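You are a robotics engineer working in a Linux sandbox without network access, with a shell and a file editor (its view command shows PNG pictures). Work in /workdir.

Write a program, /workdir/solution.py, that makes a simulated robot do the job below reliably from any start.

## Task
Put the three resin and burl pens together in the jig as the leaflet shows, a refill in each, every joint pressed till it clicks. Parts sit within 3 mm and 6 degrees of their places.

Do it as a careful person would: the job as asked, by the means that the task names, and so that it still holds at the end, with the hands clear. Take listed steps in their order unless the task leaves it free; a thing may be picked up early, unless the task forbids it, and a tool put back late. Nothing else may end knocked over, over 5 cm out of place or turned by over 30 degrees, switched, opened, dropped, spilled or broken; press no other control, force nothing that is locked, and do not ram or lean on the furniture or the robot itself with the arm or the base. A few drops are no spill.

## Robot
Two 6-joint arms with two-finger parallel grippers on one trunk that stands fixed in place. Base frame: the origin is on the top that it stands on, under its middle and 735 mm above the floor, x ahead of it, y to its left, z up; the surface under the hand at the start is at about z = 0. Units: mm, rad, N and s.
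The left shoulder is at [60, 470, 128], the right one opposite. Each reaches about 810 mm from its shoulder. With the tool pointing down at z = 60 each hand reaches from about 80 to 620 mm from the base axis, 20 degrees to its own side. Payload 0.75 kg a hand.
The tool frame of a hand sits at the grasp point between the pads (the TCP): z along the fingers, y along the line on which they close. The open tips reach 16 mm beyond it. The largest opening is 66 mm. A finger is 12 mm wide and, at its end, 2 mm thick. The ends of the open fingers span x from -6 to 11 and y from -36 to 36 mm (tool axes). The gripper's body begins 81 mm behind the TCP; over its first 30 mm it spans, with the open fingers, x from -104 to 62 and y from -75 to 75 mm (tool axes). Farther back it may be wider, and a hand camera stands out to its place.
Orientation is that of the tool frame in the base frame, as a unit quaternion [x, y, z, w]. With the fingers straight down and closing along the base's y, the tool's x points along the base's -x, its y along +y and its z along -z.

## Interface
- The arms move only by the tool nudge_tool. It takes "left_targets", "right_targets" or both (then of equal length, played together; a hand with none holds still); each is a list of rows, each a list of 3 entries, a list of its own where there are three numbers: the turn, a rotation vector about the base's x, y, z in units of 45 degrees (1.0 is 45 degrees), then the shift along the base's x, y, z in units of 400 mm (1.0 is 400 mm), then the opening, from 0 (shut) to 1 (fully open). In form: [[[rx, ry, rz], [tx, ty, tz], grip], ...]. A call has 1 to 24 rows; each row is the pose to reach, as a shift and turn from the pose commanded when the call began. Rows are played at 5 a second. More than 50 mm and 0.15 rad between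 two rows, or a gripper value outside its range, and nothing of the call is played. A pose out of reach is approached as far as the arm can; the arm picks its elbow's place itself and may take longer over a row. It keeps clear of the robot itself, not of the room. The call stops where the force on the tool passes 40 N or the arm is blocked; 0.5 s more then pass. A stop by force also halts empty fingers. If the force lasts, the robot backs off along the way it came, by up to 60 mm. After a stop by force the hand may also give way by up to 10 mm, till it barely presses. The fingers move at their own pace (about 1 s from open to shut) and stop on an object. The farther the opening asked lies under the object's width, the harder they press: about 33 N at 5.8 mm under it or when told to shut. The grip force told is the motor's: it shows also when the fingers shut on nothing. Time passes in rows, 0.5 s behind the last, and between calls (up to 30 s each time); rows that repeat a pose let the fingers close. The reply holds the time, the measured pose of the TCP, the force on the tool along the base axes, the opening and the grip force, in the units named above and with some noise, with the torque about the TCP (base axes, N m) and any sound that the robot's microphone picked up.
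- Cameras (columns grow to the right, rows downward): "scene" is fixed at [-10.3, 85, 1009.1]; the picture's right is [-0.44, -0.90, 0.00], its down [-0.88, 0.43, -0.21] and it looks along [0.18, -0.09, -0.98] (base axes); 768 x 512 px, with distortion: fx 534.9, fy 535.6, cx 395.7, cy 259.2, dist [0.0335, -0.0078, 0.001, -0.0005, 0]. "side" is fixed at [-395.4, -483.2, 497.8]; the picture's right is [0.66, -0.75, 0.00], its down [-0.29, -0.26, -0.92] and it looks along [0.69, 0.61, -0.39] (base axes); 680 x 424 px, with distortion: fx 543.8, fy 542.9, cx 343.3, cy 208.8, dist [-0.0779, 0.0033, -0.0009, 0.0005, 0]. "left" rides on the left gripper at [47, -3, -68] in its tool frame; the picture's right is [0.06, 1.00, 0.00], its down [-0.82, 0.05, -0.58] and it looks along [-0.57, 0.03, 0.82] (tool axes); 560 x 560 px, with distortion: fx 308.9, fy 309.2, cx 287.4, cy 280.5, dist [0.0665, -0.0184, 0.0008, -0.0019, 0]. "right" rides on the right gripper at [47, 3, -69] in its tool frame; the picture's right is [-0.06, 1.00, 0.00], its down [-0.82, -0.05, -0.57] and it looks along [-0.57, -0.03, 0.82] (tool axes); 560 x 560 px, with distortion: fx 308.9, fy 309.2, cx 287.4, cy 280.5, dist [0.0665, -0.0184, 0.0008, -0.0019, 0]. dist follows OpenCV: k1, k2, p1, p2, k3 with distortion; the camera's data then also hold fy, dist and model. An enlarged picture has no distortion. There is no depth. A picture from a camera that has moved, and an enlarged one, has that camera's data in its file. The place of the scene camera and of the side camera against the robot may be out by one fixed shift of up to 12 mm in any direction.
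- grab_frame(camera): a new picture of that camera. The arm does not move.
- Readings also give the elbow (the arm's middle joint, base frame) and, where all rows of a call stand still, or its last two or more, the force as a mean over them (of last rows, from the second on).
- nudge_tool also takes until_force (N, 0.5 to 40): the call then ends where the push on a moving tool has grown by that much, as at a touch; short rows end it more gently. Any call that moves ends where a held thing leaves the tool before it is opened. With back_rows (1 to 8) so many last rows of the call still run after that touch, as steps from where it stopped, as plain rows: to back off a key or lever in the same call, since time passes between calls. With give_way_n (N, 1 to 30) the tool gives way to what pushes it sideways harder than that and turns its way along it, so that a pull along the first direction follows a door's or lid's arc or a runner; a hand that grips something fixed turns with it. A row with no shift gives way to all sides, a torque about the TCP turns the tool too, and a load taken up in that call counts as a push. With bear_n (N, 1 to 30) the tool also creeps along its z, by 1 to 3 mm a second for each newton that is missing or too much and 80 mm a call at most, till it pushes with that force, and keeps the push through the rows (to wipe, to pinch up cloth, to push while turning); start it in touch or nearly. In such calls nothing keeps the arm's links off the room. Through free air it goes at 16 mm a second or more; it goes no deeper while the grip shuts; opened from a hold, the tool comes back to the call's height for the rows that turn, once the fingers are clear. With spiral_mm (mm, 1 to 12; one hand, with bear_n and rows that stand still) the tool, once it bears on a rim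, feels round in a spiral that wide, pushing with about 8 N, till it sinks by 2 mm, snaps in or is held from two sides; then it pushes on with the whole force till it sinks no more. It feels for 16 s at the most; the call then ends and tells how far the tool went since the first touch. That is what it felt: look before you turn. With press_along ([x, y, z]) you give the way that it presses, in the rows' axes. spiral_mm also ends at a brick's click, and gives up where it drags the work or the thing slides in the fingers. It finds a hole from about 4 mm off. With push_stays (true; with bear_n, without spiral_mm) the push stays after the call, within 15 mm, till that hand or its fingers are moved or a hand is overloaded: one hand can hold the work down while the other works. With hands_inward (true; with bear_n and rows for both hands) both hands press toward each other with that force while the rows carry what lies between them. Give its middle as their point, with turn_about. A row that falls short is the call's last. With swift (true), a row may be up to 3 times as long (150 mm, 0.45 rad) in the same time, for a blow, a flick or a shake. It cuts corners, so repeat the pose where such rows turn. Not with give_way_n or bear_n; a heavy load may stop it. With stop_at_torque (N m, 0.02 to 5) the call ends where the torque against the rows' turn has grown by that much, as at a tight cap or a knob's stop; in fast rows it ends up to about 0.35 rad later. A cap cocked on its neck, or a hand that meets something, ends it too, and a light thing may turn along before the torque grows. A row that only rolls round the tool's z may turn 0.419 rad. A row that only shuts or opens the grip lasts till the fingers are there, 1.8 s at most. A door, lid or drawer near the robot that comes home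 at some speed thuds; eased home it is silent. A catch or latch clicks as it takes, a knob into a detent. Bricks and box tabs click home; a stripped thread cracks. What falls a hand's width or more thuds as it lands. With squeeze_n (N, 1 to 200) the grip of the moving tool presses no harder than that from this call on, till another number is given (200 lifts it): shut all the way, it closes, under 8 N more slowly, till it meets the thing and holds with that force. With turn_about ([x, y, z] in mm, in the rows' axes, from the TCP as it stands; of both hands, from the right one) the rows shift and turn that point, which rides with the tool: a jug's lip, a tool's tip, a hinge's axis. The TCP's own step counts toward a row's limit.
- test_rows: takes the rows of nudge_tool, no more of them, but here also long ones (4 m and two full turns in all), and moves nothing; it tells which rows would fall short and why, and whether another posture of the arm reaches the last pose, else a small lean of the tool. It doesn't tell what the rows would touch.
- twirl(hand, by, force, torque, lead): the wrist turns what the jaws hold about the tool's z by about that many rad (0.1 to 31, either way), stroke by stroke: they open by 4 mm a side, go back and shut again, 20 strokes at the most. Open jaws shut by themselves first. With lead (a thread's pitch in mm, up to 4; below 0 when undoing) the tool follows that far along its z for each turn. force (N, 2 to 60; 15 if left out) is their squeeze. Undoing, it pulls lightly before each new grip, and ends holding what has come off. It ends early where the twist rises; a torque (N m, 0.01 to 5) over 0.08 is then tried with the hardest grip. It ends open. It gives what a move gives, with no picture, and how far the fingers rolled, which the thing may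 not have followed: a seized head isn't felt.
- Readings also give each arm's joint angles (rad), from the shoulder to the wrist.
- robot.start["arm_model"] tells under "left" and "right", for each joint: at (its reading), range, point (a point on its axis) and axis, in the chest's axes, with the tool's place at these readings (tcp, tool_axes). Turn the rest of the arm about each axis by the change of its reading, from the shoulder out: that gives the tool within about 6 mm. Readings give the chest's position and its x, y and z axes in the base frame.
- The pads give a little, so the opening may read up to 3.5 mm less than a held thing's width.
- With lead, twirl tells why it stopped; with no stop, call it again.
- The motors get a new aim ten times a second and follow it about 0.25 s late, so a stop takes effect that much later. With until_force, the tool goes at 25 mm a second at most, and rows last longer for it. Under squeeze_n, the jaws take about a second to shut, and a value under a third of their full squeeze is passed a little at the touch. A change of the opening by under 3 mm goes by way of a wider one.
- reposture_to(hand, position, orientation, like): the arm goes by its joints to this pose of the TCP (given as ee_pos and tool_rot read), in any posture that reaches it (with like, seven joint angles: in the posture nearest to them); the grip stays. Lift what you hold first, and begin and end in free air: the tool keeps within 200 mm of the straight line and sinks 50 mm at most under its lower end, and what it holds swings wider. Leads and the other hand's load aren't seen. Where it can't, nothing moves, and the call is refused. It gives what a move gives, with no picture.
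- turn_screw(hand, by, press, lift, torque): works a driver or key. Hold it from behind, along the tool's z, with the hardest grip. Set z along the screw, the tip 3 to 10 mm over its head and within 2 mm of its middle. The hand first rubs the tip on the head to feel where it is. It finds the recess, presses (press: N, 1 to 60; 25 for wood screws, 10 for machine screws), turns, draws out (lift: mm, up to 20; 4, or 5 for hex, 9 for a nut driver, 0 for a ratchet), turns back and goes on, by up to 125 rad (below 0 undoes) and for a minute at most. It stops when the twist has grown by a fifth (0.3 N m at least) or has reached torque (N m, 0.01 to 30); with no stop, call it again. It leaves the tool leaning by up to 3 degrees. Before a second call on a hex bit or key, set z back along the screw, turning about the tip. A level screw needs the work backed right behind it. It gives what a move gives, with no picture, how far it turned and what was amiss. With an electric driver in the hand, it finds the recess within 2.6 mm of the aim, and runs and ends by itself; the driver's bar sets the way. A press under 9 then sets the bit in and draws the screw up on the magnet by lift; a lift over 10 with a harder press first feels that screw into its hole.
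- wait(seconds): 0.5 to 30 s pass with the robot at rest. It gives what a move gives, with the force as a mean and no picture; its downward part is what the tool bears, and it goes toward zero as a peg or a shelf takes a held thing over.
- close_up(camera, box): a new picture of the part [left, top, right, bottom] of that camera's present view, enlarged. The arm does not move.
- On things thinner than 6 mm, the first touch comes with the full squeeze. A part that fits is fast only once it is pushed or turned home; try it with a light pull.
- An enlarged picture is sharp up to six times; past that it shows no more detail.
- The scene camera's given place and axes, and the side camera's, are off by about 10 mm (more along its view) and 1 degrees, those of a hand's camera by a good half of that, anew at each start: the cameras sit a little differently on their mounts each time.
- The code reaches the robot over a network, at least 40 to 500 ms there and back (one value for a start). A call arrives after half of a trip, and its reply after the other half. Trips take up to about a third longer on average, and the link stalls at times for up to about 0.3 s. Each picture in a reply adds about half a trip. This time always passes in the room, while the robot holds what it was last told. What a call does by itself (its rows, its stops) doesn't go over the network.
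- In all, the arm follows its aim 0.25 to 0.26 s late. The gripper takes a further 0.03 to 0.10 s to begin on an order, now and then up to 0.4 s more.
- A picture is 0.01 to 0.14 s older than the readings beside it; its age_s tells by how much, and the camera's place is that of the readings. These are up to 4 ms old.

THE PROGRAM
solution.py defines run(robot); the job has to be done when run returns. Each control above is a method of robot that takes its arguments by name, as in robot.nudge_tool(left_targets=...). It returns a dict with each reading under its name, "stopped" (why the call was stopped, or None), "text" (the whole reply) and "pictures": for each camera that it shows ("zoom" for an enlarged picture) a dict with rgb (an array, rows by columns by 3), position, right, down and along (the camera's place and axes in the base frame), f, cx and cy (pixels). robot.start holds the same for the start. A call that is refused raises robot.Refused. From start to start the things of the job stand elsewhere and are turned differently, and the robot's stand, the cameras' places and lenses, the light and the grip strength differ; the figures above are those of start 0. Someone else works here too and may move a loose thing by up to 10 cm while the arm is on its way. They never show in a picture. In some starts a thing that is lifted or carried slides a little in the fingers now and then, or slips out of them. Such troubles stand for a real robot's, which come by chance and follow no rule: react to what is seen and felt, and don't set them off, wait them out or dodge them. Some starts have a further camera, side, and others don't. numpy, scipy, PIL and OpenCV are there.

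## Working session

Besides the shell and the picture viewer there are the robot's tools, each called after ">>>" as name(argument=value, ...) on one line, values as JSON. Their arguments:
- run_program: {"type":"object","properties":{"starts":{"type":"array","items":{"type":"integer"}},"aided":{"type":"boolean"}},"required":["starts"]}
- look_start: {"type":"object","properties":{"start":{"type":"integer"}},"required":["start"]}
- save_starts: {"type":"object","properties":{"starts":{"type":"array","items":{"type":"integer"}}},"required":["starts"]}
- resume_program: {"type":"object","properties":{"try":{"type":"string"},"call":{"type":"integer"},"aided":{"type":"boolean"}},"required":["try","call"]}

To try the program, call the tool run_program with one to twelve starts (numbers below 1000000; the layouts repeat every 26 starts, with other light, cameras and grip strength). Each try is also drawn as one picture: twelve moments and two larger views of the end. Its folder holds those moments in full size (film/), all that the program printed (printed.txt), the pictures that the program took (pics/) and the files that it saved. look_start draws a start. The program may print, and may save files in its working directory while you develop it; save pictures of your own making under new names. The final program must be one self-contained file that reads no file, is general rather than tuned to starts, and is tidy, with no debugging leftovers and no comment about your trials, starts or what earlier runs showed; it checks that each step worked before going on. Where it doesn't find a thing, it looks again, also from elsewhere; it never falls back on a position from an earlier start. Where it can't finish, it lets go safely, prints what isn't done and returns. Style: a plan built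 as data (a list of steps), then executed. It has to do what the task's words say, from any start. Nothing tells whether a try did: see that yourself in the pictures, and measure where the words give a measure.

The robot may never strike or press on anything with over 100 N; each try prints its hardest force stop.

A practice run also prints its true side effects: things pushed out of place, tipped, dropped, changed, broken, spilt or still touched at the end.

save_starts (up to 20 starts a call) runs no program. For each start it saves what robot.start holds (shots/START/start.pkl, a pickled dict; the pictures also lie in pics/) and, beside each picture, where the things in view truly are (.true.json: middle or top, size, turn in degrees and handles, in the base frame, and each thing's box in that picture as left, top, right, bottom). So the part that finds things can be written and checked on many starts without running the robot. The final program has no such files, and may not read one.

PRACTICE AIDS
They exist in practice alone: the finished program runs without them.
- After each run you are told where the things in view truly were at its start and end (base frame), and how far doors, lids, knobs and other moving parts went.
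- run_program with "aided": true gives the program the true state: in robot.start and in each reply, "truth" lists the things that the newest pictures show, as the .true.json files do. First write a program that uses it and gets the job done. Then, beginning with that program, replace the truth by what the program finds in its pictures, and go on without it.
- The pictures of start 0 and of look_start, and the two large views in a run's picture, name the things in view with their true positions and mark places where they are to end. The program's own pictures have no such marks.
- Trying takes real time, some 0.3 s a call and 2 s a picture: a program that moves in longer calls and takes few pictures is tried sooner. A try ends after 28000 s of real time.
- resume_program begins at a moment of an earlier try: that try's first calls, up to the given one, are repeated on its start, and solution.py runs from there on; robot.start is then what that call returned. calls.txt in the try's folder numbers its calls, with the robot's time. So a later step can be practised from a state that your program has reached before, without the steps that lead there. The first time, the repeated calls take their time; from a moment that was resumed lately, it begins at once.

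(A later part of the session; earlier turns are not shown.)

```bash
cd /workdir && wc -l src/*.py && cat src/m_run.py && cat src/l_work.py
```

```text
   121 src/a_geometry.py
   229 src/b_picture.py
   138 src/c_board.py
   140 src/d_kinematics.py
    30 src/e_fingers.py
   152 src/f_shapes.py
   280 src/g_arm.py
   208 src/h_sight.py
   104 src/i_space.py
   232 src/j_bench.py
   186 src/k_plan.py
   200 src/k_seek.py
   390 src/l_work.py
    52 src/m_run.py
  2462 total
# ------------------------------------------------------------------------------------ the plan

# The leaflet's steps, each for all three pens, and then a last look at each pen.
PLAN = ([(Fitter.fit, kind, pen) for kind in (NIB, LONG, BAND, REFILL, SHORT, CAP) for pen in PENS]
        + [(Fitter.check, CAP, pen) for pen in PENS])
ATTEMPTS = 6


def attempted(action, robot):
    """Do something; returns the trouble that it ran into, or None."""
    try:
        action()
    except (Trouble, robot.Refused) as trouble:
        return trouble
    return None


def perform(bench, action, kind, pen):
    """Carry out a step of the plan, with fresh attempts after troubles.  Returns the last trouble."""
    for attempt in range(1, ATTEMPTS + 1):
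        fitter = Fitter(bench, kind, pen)
        note("checkpoint", bench, str(fitter.part) + " " + action.__name__)  # DEV
        trouble = attempted(lambda: (action if fitter.part.fitted else Fitter.fit)(fitter), bench.robot)
        if trouble is None:
            break
        print("TROUBLE", fitter.part, trouble)  # DEV
        note("checkpoint", bench, "trouble")  # DEV
        attempted(fitter.recover, bench.robot)
        if bench.held and attempt % 3 == 0:
            attempted(fitter.set_aside, bench.robot)
    return trouble


def work(bench):
    """Go through the plan; a pen whose step fails is left as it is.  Returns what is not done."""
    undone = {}
    for action, kind, pen in PLAN:
        if "STATE" in globals() and action is Fitter.fit and bench.part(kind, pen).fitted and bench.held is not bench.part(kind, pen): continue  # DEV
        if pen not in undone:
            trouble = "a hand is full" if bench.held not in (None, bench.part(kind, pen)) else perform(bench, action, kind, pen)
            if trouble:
                undone[pen] = f"the {pen} pen, from its {kind.name} on ({trouble})"
    return list(undone.values())


def run(robot):
    bench = Bench(robot)
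    trouble = attempted(Survey(bench).run, robot)
    undone = [f"all three pens ({trouble})"] if trouble else work(bench)
    for arm in bench.arms:
        attempted(lambda: bench.park(arm), robot)
    print("Not done: " + "; ".join(undone) + "." if undone else "All three pens are done.")
# ------------------------------------------------------------------------------------ the work

PRESSES = (3, 6, 9, 12, 14, 16, 18, 20, 23, 26, 29)   # N
HARD = 18   # from this force on, a part may slide in the fingers
# Where a mouth is felt for: along the camera's view, in which it judges worst, and across it.
PROBES = ((0, 0), (0, 0), (0.7, 0), (-0.7, 0), (0, 0), (0, 0.7), (0, -0.7), (1.5, 0), (-1.5, 0), (0, 0))


class Handler:
    """Takes a part up and puts it down."""

    def __init__(self, bench, kind, pen):
        self.bench, self.kind, self.pen, self.part = bench, kind, pen, bench.part(kind, pen)

    @property
    def arm(self):
        return self.bench.active

    def points(self):
        """Points on the held part."""
        return carry(self.arm.tool @ self.bench.hold, self.kind.shape.hull)

    def fetch(self):
        """Get the part into a hand, in a hold that suits its seat."""
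        planner = Planner(self.bench, self.part, self.pen)
        grip = planner.direct(self.part)
        if grip is None:
            grip, rest = planner.relay()
            self.take(grip)
            self.lift()
            self.put_down(rest)
            grip = Planner(self.bench, self.part, self.pen).direct(self.part)
        self.take(grip)
        self.lift()

    def take(self, grip):
        """Look at the part, reach round it and shut the fingers."""
        def tool():
            return tool_for(part.pose, grip.hold, grip.roll)

        if grip is None:
            raise Trouble("there is no way to take it")
        bench, arm, part = self.bench, grip.arm, self.part
        note("take", str(part), arm.side, getattr(grip, "what", None), "roll", grip.roll, "cost", round(grip.cost, 2))  # DEV
        part.tried += (tool(),)
        arm.grip(grip.opening)
        bench.view(part.middle, 190, heading_of(tool()), [arm], sight=BEFORE, tilt=10)
        bench.confirm(part, arm, 2)
        bench.travel(arm, advanced(tool(), -HOVER))
        bench.confirm(part, arm, 1.2)
        arm.line(advanced(tool(), -3), 3)
        arm.line(tool(), 1)
        if not arm.settle(tool(), aside=0.9) and np.linalg.norm((arm.tool - tool())[:3, 3]) > 3:
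            raise Trouble("the hand does not get there")
        hold = inverse(arm.tool) @ rolled(part.pose, 0 if self.kind is CAP else grip.roll)
        pinch = carry(inverse(hold), PINCH)[2]
        arm.grip(0)
        note("width", arm.width, "hold error", step_between(grip.hold, hold)[3:])  # DEV
        if not -4.5 < arm.width - 2 * self.kind.shape.radius_at(pinch) < 2 or arm.width < 2:
            raise Trouble("the grip missed")
        bench.held, bench.holder = part, arm
        bench.hold = shifted(hold, (0, -carry(hold, UP * pinch)[1], 0))

    def lift(self):
        part, way = self.part, self.part.pose[:3, 2] if self.part.racked else UP
        self.arm.line(shifted(self.arm.tool, way * rise(part)), 2.5, free=False)

    def let_go(self):
        """Open the fingers round the held part, which stays where it is, and draw the hand back."""
        bench, arm = self.bench, self.arm
        if bench.held:
            self.part.pose, self.part.racked = arm.tool @ bench.hold, False
        arm.grip(2 * self.kind.shape.radius + RELEASE)
        bench.held = bench.holder = None
        arm.line(advanced(arm.tool, -HOVER), 3)
        arm.command = None

    def recover(self):
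        """See what the hand still holds, and get it clear of the work."""
        bench, arm = self.bench, self.arm
        if bench.held:
            arm.grip(0)
            if arm.width < 2:
                self.part.lose(carry(arm.tool, PINCH))
                bench.held = bench.holder = None
        if bench.held and not self.part.fitted:
            arm.line(shifted(arm.tool, UP * 35), 3, free=False)
        elif arm not in bench.parked:
            self.let_go()

    def set_aside(self):
        """Lower the held part to a free spot, as flat as the hand can, and let it go there."""
        bench, arm = self.bench, self.arm
        tool = Planner(bench, self.part, self.pen).spare_place(arm, bench.hold)
        bench.travel(arm, shifted(tool, UP * 20))
        arm.line(tool, 2, free=False)
        self.let_go()
        self.part.lose()

    def put_down(self, rest):
        """Put the held part down on a rest, from which it can be taken in another hold."""
        bench, arm = self.bench, self.arm
        bench.view(rest.frame[:3, 3], 190, heading_of(tool_for(rest.frame, bench.hold, rest.roll)), [arm], sight=ASIDE)
        bench.measure_hold(arm.close_up(self.points()), 2.5)
        tool = tool_for(rest.frame, bench.hold, rest.roll)
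        bench.travel(arm, shifted(tool, UP * 20))
        arm.line(shifted(tool, UP * 3), 2)
        arm.inch(arm.lift_step(tool[2, 3] - 1.5 - arm.tool[2, 3]))
        self.let_go()
        self.part.pose = rest.frame


class Fitter(Handler):
    """Puts a part into its seat."""

    def __init__(self, bench, kind, pen):
        super().__init__(bench, kind, pen)
        below = [part for part in bench.pen(pen) if part is not self.part and part.kind is not REFILL]
        self.base = below[-1] if below else None
        self.joints = sum(part.kind.tight > 0 for part in (*below, self.part))
        self.roll = 0

    @property
    def upright(self):
        return self.bench.upright(self.kind, self.pen)

    @property
    def seat(self):
        """Where the part belongs in its pen, as that leans now."""
        frame = advanced(self.base.pose, self.kind.seat - self.base.kind.seat) if self.base else self.upright
        return frame_along(frame[:3, 3], frame[:3, 2], self.bench.jig[:3, 0])

    @property
    def end(self):
        """The part's lower end, in the tool's frame."""
        return self.bench.hold[:3, 3]

    def tool(self, seat, height):
        return tool_for(advanced(seat, height), self.bench.hold, self.roll)

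    def offset(self, seat):
        """Where the part's lower end is, as seen from a seat."""
        return carry(inverse(seat), carry(self.arm.tool, self.end))

    def clicked(self):
        return self.bench.clicks_in(self.pen, self.joints) == self.joints

    def measure_hold(self, slip):
        """Measure the hold with the part in its pen."""
        self.bench.measure_hold(self.arm.close_up(self.points()), slip, self.kind.sunk)

    def fit(self):
        """Do what is still to be done for the part, from wherever it is."""
        if self.part.pose is None:
            Finder(self.bench, self.part, self.pen).find()
        if not self.part.fitted:
            if not self.bench.held:
                self.fetch()
                note("checkpoint", self.bench, str(self.part) + " held")  # DEV
            self.insert()
        if self.kind is REFILL:
            self.let_sink()
        else:
            self.secure()

    def insert(self):
        self.approach()
        for mouth in sorted({self.kind.entry, self.kind.tight} - {0}, reverse=True):
            for probe in PROBES:
                self.aim(mouth, probe)
                if self.press() if mouth == self.kind.tight else self.enter():
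                    break
                self.raise_to(mouth + 5)
            else:
                raise Trouble("it does not go in")
        self.part.fitted = True

    def raise_to(self, height):
        for _ in range(3):
            if self.offset(self.seat)[2] < height - 2:
                self.arm.inch(self.arm.lift_step(height + 1 - self.offset(self.seat)[2]))

    def choose_roll(self):
        obstacles = self.bench.obstacles(but=self.bench.pen(self.pen))
        cost, self.roll = best_roll(self.arm, self.part, self.seat, self.bench.hold, obstacles)
        note("put", "roll", self.roll, "cost", round(cost, 2))  # DEV
        return cost < math.inf

    def approach(self):
        """Look at the jig, the pen and the held part, and go over the seat."""
        bench, arm = self.bench, self.arm
        self.choose_roll()
        _, picture = bench.view(carry(self.seat, UP * self.kind.entry), 230 if self.kind is REFILL else 190,
                                heading_of(self.tool(self.seat, 0)), [arm], sight=ASIDE, tilt=12)
        if not bench.measure_hold(arm.close_up(self.points()), 2.5):
            raise Trouble("it sits badly in the fingers")
        bench.screen(picture, bench.jig[:3, 3])
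        jig_shows = bench.find_jig(picture)
        if not (bench.measure(self.base, arm.close_up(self.base.surface()), 1.5) if self.base else jig_shows):
            bench.find_jig(bench.view(bench.jig[:3, 3], 350, 0, [arm], sight=ASIDE)[1], 40)
            raise Trouble("its pen is not as it was")
        if not self.choose_roll():
            raise Trouble("it sits badly in the fingers")
        self.part.tried += (self.tool(self.seat, 0),)
        tilt = 180 - lean(bench.hold)
        bench.travel(arm, self.tool(self.seat, self.kind.entry + np.interp(tilt, (10, 45), (24, 12))))

    def look(self, wander):
        """Measure the held part and the pen under it in one picture.  Tells whether the pen showed."""
        bench = self.bench
        mouth = self.base.surface() if self.base else carry(self.seat, UP * self.kind.entry) + 12 * np.eye(3)
        picture = self.arm.close_up(np.vstack([self.points(), mouth]))
        if not bench.measure_hold(picture, 0.6 * wander):
            raise Trouble("it slid in the fingers")
        return not self.base or bench.measure(self.base, picture, wander)

    def aim(self, mouth, probe):
        """Bring the part's lower end to where the shoulder's swing will take it into a mouth of the pen."""
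        def tool(height):
            swing = arm.slopes(arm.q, self.end)[:, 1]
            # Round the refill, the short barrel can bring a toppled pen back upright.
            righting = kind is SHORT and mouth == kind.tight and tries < 2 and lean(self.seat) > 1.2
            return shifted(self.tool(self.upright if righting else self.seat, mouth),
                           aside + height * swing / swing[2])

        arm, kind = self.arm, self.kind
        aside = turn(UP * math.radians(heading_of(arm.tool))) @ (probe[0] - 0.7 * (kind is REFILL), probe[1], 0)
        if kind is CAP and mouth == kind.entry:
            aside = aside - 1.5 * rolled(self.seat, self.roll)[:3, 0]   # so that the clip passes the barrel's top
        leeway = 0.6 if mouth == kind.tight or kind is REFILL else 1.2
        for tries in range(5):
            if not self.look(0.5 if tries else 1.0) and tries:
                raise Trouble("its pen is not as it was")
            height = self.offset(self.seat)[2] - mouth
            miss = np.linalg.norm(carry(arm.tool, self.end) - carry(tool(height), self.end))
            askew = lean(inverse(self.upright) @ arm.tool @ self.bench.hold) > 1.3 + 0.4 * tries
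            note("aim", round(miss, 1), round(height, 1), "askew" * askew)  # DEV
            if miss < leeway + 0.12 * tries and 1 < height < 6.5 and not askew:
                break
            if height > 11 or askew:
                upright = self.tool(self.upright, mouth)
                arm.line(shifted(upright, carry(tool(8), self.end) - carry(upright, self.end)), 2)
            arm.settle(tool(4), self.end, 1.0 if height > 11 else leeway, 2.2)

    def sink(self, mouth, depth):
        """Lower the part into a mouth in steps too short to push hard.  Returns how deep it got."""
        def deep():
            return mouth - self.offset(self.seat)[2]

        stalls = 0
        while deep() < depth and stalls < (3 if deep() > 2 else 2 if deep() < -1 else 1):
            before = max(deep(), 0)
            self.arm.inch(self.arm.lift_step(deep() - min(before + 7, depth + 4) - 2 * stalls))
            note("dip", self.offset(self.seat) - UP * mouth)  # DEV
            stalls = stalls + 1 if deep() < before + 1.5 else 0
        return deep()

    def enter(self):
        """Lower the part where it goes without force.  Tells whether it went in."""
        arm, kind = self.arm, self.kind
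        if self.sink(kind.entry, 6) < 4.2:
            return False
        if kind is REFILL:
            picture = arm.close_up(np.vstack([self.points(), self.base.surface()]))
            self.bench.measure(self.base, picture, 1.0)
            if (np.linalg.norm(self.offset(self.seat)[:2]) > 3.5
                    or not fills_bore(picture, arm.tool @ self.bench.hold, self.base.pose)):
                return False
            arm.line(self.tool(self.seat if lean(self.seat) < 1 else self.upright, kind.entry - 20), 2, free=False)
        if kind is NIB:
            arm.line(self.tool(self.upright, 2), 2, free=False)
        return True

    def press(self, least=0):
        """Push the part along the pen with more and more force, and with so many newtons at least.

        Tells whether it went in.
        """
        arm, kind, extra = self.arm, self.kind, np.zeros(6)
        aimed, above = arm.tool, self.offset(self.seat)[2]

        def bear(force):
            height = self.offset(self.seat)[2]
            if height > kind.tight - 3:
                goal, axis = shifted(aimed, self.seat[:3, 2] * (height - above)), self.seat[:3, 2]
            else:
                goal, axis = self.tool(self.upright, height), UP
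            miss = arm.bear(goal, self.end, -force * axis, extra)
            note("bear", force, self.offset(self.upright), np.degrees((arm.tool @ self.bench.hold)[:2, 2]), miss * 1e3, arm.width)  # DEV
            extra[:] = extra + 0.3 * miss if force > 5 else 0

        if self.sink(kind.tight, 0.1) < -2.5:
            return False
        for force in PRESSES:
            if force == HARD:
                self.measure_hold(1.5)
            height = self.offset(self.seat)[2]
            if height < -7 or (force > 9 and height > kind.tight - 2):
                break
            bear(force)
            if self.clicked() and force >= least:
                for eased in (force + 2, force, 3, 0):
                    bear(eased)
                if self.clicked():
                    return True
        extra[:] = 0
        bear(0)
        return self.clicked() or self.offset(self.seat)[2] < kind.tight - 3

    def retake(self):
        """Take hold of the part where it is in its pen."""
        grip = Planner(self.bench, self.part, self.pen).direct(self.part)
        self.take(grip)
        self.roll = grip.roll
        if self.kind is CAP:
            self.choose_roll()

    def let_sink(self):
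        """Let the refill slide down the pen, and see that it gets to the bottom."""
        bench, part = self.bench, self.part
        if not bench.held and carry(inverse(self.seat), part.pose[:3, 3])[2] > 3:
            self.retake()
            self.arm.inch(self.arm.lift_step(5))
        if bench.held:
            self.let_go()
        if not Finder(bench, part, self.pen).in_pen(heading_of(self.arm.tool), [self.arm]):
            part.lose()
            raise Trouble("it is not in its pen")
        note("refill at", carry(inverse(self.seat), part.pose[:3, 3]))  # DEV
        if carry(inverse(self.seat), part.pose[:3, 3])[2] > 3:
            raise Trouble("it has not sunk")

    def gapes(self):
        """Whether the part stands too high.  The cap does so as soon as any joint is open."""
        return carry(inverse(self.upright), self.part.pose[:3, 3])[2] > (0.25 if self.kind is CAP else 3)

    def stands_well(self):
        """Whether the part stands straight enough: a cap for good, another one for the next step."""
        top = UP * self.kind.shape.length
        off = carry(inverse(self.upright), carry(self.part.pose, top)) - top
        twist = math.degrees(step_between(self.upright, self.part.pose)[2]) * (self.kind is CAP)
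        note("stands", off, round(twist, 1))  # DEV
        return np.linalg.norm(off[:2]) < (2 if self.kind is CAP else 4) and abs(twist) < 4 and not self.gapes()

    def straighten(self):
        """Stand the pen upright.  It is lifted a little for that, as its tip would stick and bend it."""
        def inch_to(height):
            arm.inch(arm.lift_step(height - self.offset(self.upright)[2]))

        arm = self.arm
        self.measure_hold(1.0)
        resting = -0.3 if self.clicked() else max(-0.3, self.offset(self.upright)[2])
        goal = self.tool(self.upright, resting + 1.8)
        inch_to(resting + 1.8)
        if np.linalg.norm(step_between(arm.tool, goal)[:3]) > math.radians(1.2):
            arm.line(shifted(goal, UP), 1.5, free=False)
        arm.settle(goal, self.end, aside=0.7 if self.kind is CAP else 1.2, upward=1.2)
        inch_to(resting)
        note("straight", self.offset(self.upright), np.degrees((arm.tool @ self.bench.hold)[:2, 2]))  # DEV

    def secure(self):
        """Let go with the joint fast and the pen upright; take hold again as long as either is amiss."""
        bench, part = self.bench, self.part
        for attempt in range(4):
            gaping = not bench.held and self.gapes()
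            if not bench.held:
                self.retake()
            for tries in range(3):
                self.straighten()
                if tries == 2 or not self.kind.tight or (self.clicked() and not gaping):
                    break
                gaping = not self.press(least=6)
            self.let_go()
            part.pose = rolled(self.upright, self.roll if self.kind is CAP else 0)
            bench.confirm(part, self.arm, 1.5)
            if self.clicked() and (self.stands_well() or attempt == 3):
                return
        raise Trouble("it has not clicked")

    def check(self):
        """Look at the finished pen from afar, and set it straight if it leans."""
        bench = self.bench
        _, picture = bench.view(self.part.middle, 170, 0, bench.arms, sight=BEFORE, tilt=12)
        bench.screen(picture, bench.jig[:3, 3])
        bench.find_jig(picture)
        bench.confirm(self.part, self.arm, 1.5)
        if not (self.stands_well() and self.clicked()):
            self.secure()
```

```bash
cd /workdir && cat src/k_seek.py && cat tools/mk.py
```

```text
# ------------------------------------------------------------------------------------ seeking

SURE, LIKELY = 0.72, 0.5   # scores of a recognised part


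class Search:
    """Looks over the work area for missing parts."""

    def __init__(self, bench, missing, near):
        self.bench, self.scores, self.near = bench, dict.fromkeys(missing, 0.0), np.asarray(near)

    def views(self):
        """Points to look at, each with a distance and a heading: from ahead, from the sides, from ahead."""
        def nearest_first(xs, ys):
            return sorted(product(xs, ys, [BOARD_TOP]), key=lambda point: np.linalg.norm(point - self.near))

        return ([(point, 330, 0) for point in nearest_first([-10], (-330, -110, 110, 330))]
                + [(point, 260, -70 * np.sign(point[1])) for point in nearest_first((-130, 90), (-300, -100, 100, 300))]
                + [(point, 330, 0) for point in nearest_first((-100, 100), (-380, -200, 0, 200, 380))])

    def sweep(self, views, sight, study=lambda picture: True):
        """Go through views until the parts are found and the study of the pictures is content."""
        for count, view in enumerate(views):
            try:
                arm, picture = self.bench.view(*view, self.bench.arms, sight=sight)
            except Trouble:
                note("no view", view)  # DEV
                continue
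            if arm.calibrated:
                content = study(picture)
                self.spot(arm, picture)
                if content and min(self.scores.values()) > (SURE if count < 4 else LIKELY + 0.05):
                    break
        for part, score in self.scores.items():
            if score < LIKELY:
                part.pose = None

    def spot(self, arm, picture):
        """Look closely at whatever in the picture may be one of the parts."""
        bench, scores = self.bench, self.scores
        for colour in {part.colour for part in scores}:
            sought = [part for part in scores if part.colour == colour]
            known = [part for part in bench.placed() if scores.get(part, 1) > SURE]
            for point in self.candidates(picture, sought[0], known):
                if all(scores[part] > SURE for part in sought):
                    break
                zoom = arm.close_up(point + (48 if sought[0].kind is not REFILL else 90) * np.vstack([np.eye(3), -np.eye(3)]))
                bench.screen(zoom, point, [part for part in bench.parts if part not in known])
                kinds = (LONG, SHORT) if sought[0].kind.resin else [sought[0].kind]
                score, frame, kind = max(((*recognise(zoom, zoom.project(point), kind, colour), kind)
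                                          for kind in kinds), key=lambda scored: scored[0])
                note("spot", colour, kind.name, round(score, 2), point, frame if frame is None else (Part(kind, colour, frame).middle, round(lean(frame))))  # DEV
                if frame is not None: zoom.entry["fits"].append((f"{colour} {kind.name}", frame)); zoom.entry["score"] = score  # DEV
                for part in sought:
                    if part.kind is kind and score > max(scores[part], 0.35):
                        scores[part], part.pose = score, frame

    def candidates(self, picture, part, known):
        """Places where something looks like a part and is none of the known things."""
        bench = self.bench
        things = [carry(bench.jig, box_points((DOT_X - 6, y - 6, JIG_TOP), (DOT_X + 6, y + 6, JIG_TOP), 12))
                  for y in STATION_Y]
        if part.kind.resin:
            mask = resin_mask(picture, part.colour)
            things += [other.surface() for other in known if other.colour == part.colour and other.kind.resin]
        elif part.kind is REFILL:
            mask = resin_mask(picture, "blue")
            things += [other.surface() for other in known]
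        else:
            mask = odd_mask(picture)
            things += [other.surface() for other in known]
            things += [box_points(low, high, 999) for low, high, _ in (*RACKS, *LABELS)]
            things += [carry(bench.jig, box_points(low, high, 999)) for low, high, _ in JIG]
            things += [box_points((x - radius, y - radius, BOARD_TOP), (x + radius, y + radius, top), 99)
                       for x, y, radius, top in PEGS + POSTS]
        for points in things:
            if carry(inverse(picture.pose), points)[:, 2].min() > 12:
                mask &= 1 - picture.patch(picture.project(points), 3)
        points = [picture.on_level(pixel, 30)[0] for pixel in blobs(mask, 12 if part.kind is REFILL else 25)]
        if not part.kind.resin:
            points = sorted((point for point in (*points[:14], self.near * (1, 1, 0) + 30 * UP) if abs(point[1]) < 380),
                            key=lambda point: np.linalg.norm((point - self.near)[:2]))
        return [point for point in points if self.in_work_area(point) and picture.shows(picture.project(point))
                and np.linalg.norm(point - picture.pose[:3, 3]) < 520][:4]

    def in_work_area(self, point):
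        if self.bench.leaflet is not None:
            _, across, before = carry(inverse(self.bench.leaflet), point)
            if before < 4 and abs(across) < 205:
                return False
        return np.all((point[:2] > WORK_AREA[0]) & (point[:2] < WORK_AREA[1]))


class Survey:
    """Finds the jig, the leaflet and every part at the start, and tells their colours."""

    def __init__(self, bench):
        self.bench, self.leaflets = bench, []
        self.racked = {(kind, y): Part(kind, "", pose((kind.rack[0], kind.rack[1] * y, kind.rack[2])), racked=True)
                       for kind in (NIB, BAND, CAP, REFILL) for y in RACK_Y}
        self.colours = {key: [] for key in (*self.racked, *STATION_Y)}

    def run(self):
        bench = self.bench
        bench.find_bench()
        search = Search(bench, bench.parts, (0, -400, 0))
        bench.parts += self.racked.values()
        search.sweep(search.views(), BETWEEN, self.study)
        if not all(self.colours.values()):
            raise Trouble("the jig or a rack is not in sight")
        self.name_colours({key: np.median(found, axis=0) for key, found in self.colours.items()})

    def study(self, picture):
        """Take from a picture what it shows of the leaflet, the jig and the racks.  Tells whether all is known."""
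        bench = self.bench
        self.leaflets.append(find_leaflet(picture))
        best = max(self.leaflets, key=lambda match: match.found * match.share)
        if best.share > 0.5 and best.found > 70:
            bench.leaflet = best.pose
        samples = {key: carry(part.pose, part.kind.shape.surface(part.kind.pinches[0] - 3, part.kind.pinches[0] + 1)
                              * (0.6, 0.6, 1)) for key, part in self.racked.items()}
        if bench.find_jig(picture, 2.0 if any(self.colours[y] for y in STATION_Y) else 15.0):
            samples.update({y: carry(bench.jig, [(DOT_X + dx, y + dy, JIG_TOP) for dx in (-2, 2) for dy in (-2, 2)])
                            for y in STATION_Y})
        for key, points in samples.items():
            colour = colour_of(picture, points)
            if colour is not None:
                self.colours[key].append(colour)
        return bench.leaflet is not None and all(self.colours.values())

    def name_colours(self, colour):
        """Give each pen the hole by its dot, and each racked part its metal."""
        note("colours", {(key if key in STATION_Y else (key[0].name, key[1])): c.round() for key, c in colour.items()})  # DEV
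        self.bench.stations = dict(zip(PENS, max(permutations(STATION_Y), key=lambda order: sum(
            min(0.1, tint(colour[y], resin)) for y, resin in zip(order, PENS)))))
        for kind in (NIB, BAND, CAP):
            gold = min(RACK_Y, key=lambda y: chroma(colour[kind, y])[1] - np.log(colour[kind, y].mean()) / 4)
            black, silver = sorted(set(RACK_Y) - {gold}, key=lambda y: colour[kind, y].mean())
            for y, metal in ((gold, "gold"), (silver, "silver"), (black, "black")):
                self.racked[kind, y].colour = metal
        for y, resin in zip(RACK_Y, PENS):
            self.racked[REFILL, y].colour = resin


class Finder:
    """Looks for a part that has gone missing."""

    def __init__(self, bench, part, pen):
        self.bench, self.part, self.kind, self.pen = bench, part, part.kind, pen

    def find(self):
        """Look in its pen, at the place where it rested last, round where it was lost, and everywhere."""
        bench, part = self.bench, self.part
        search = Search(bench, [part], (0, 0, 0) if part.last is None else part.lost_at)
        views = search.views()
        if part.last is not None:
            over_pen = np.linalg.norm((part.lost_at - bench.upright(self.kind, self.pen)[:3, 3])[:2]) < 25
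            if (over_pen and self.in_pen(0, bench.arms)) or self.where_it_was():
                return
            views[:0] = [((*part.lost_at[:2], BOARD_TOP), 250, heading) for heading in (0, 60, -60)]
        part.racked = False
        for arm in bench.arms:
            arm.opening = WIDEST
        search.sweep(views, BEFORE)
        if part.pose is None:
            raise Trouble("it is nowhere in sight")

    def where_it_was(self):
        """Look at its last resting place once more, from the side."""
        bench, part = self.bench, self.part
        if part.last[2, 3] > (self.kind.rack[2] if part.racked else BOARD_TOP + self.kind.shape.radius) + 5:
            return False
        part.pose, lost_at = part.last, part.lost_at
        try:
            arm, _ = bench.view(part.middle, 190, 45 - 90 * (part.middle[1] > 0), bench.arms, sight=BEFORE, tilt=24)
            bench.confirm(part, arm, 3, LIKELY + 0.05)
        except Trouble:
            part.pose, part.lost_at = None, lost_at
        return part.pose is not None

    def in_pen(self, heading, arms):
        """Look whether it is in its pen, at whatever height."""
        bench, part, kind = self.bench, self.part, self.kind
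        below = [other for other in bench.pen(self.pen) if other is not part and other.kind is not REFILL]
        part.pose, part.fitted, part.racked = bench.upright(kind, self.pen), True, False
        span = [carry(part.pose, UP * height) for height in (kind.entry - 40, kind.shape.length + kind.entry / 2)]
        arm, _ = bench.view(np.mean(span, axis=0), 190, heading, arms, sight=BEFORE, tilt=36)
        picture = arm.close_up(np.vstack([point + 12 * np.vstack([np.eye(3), -np.eye(3)]) for point in span]))
        if below:
            bench.measure(below[-1], picture, 1.5)
        seat = advanced(below[-1].pose, kind.seat - below[-1].kind.seat) if below else part.pose
        seat = frame_along(seat[:3, 3], seat[:3, 2], bench.jig[:3, 0])
        for height in range(0, 70, 5) if kind is REFILL else range(0, int(kind.tight) + 1, 4):
            part.pose = advanced(seat, height)
            if (kind is not REFILL or is_blue(picture, part.pose)) and bench.measure(part, picture, 1.5):
                return True
        part.pose, part.fitted = None, False
        return False


"""mk.py [--final] [exp_file] [state.pkl]: build solution.py."""
import sys,glob,base64,re,zlib
args=sys.argv[1:]; src=''.join(open(f).read() for f in sorted(glob.glob('/workdir/src/*.py')))
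if '--final' in args:
    src=''.join(l for l in src.splitlines(True) if not l.rstrip().endswith('# DEV')); src=re.sub(r'\n{4,}','\n\n\n',src)
else:
    for a in args:
        if a.endswith('.pkl'): src+='\nimport base64,zlib,pickle\nSTATE=pickle.loads(zlib.decompress(base64.b64decode(%r)))\nFIRST=%d\n'%(base64.b64encode(zlib.compress(open(a,'rb').read())).decode(),int(a[-8:-4]))
    for a in args:
        if a.endswith('.py'): src+='\n'+open(a).read()
    src+=open('/workdir/tools/dev.py').read()
    if any(a.endswith('.pkl') for a in args): src+='CALLS[0]=FIRST\n'
open('/workdir/solution.py','w').write(src)
```

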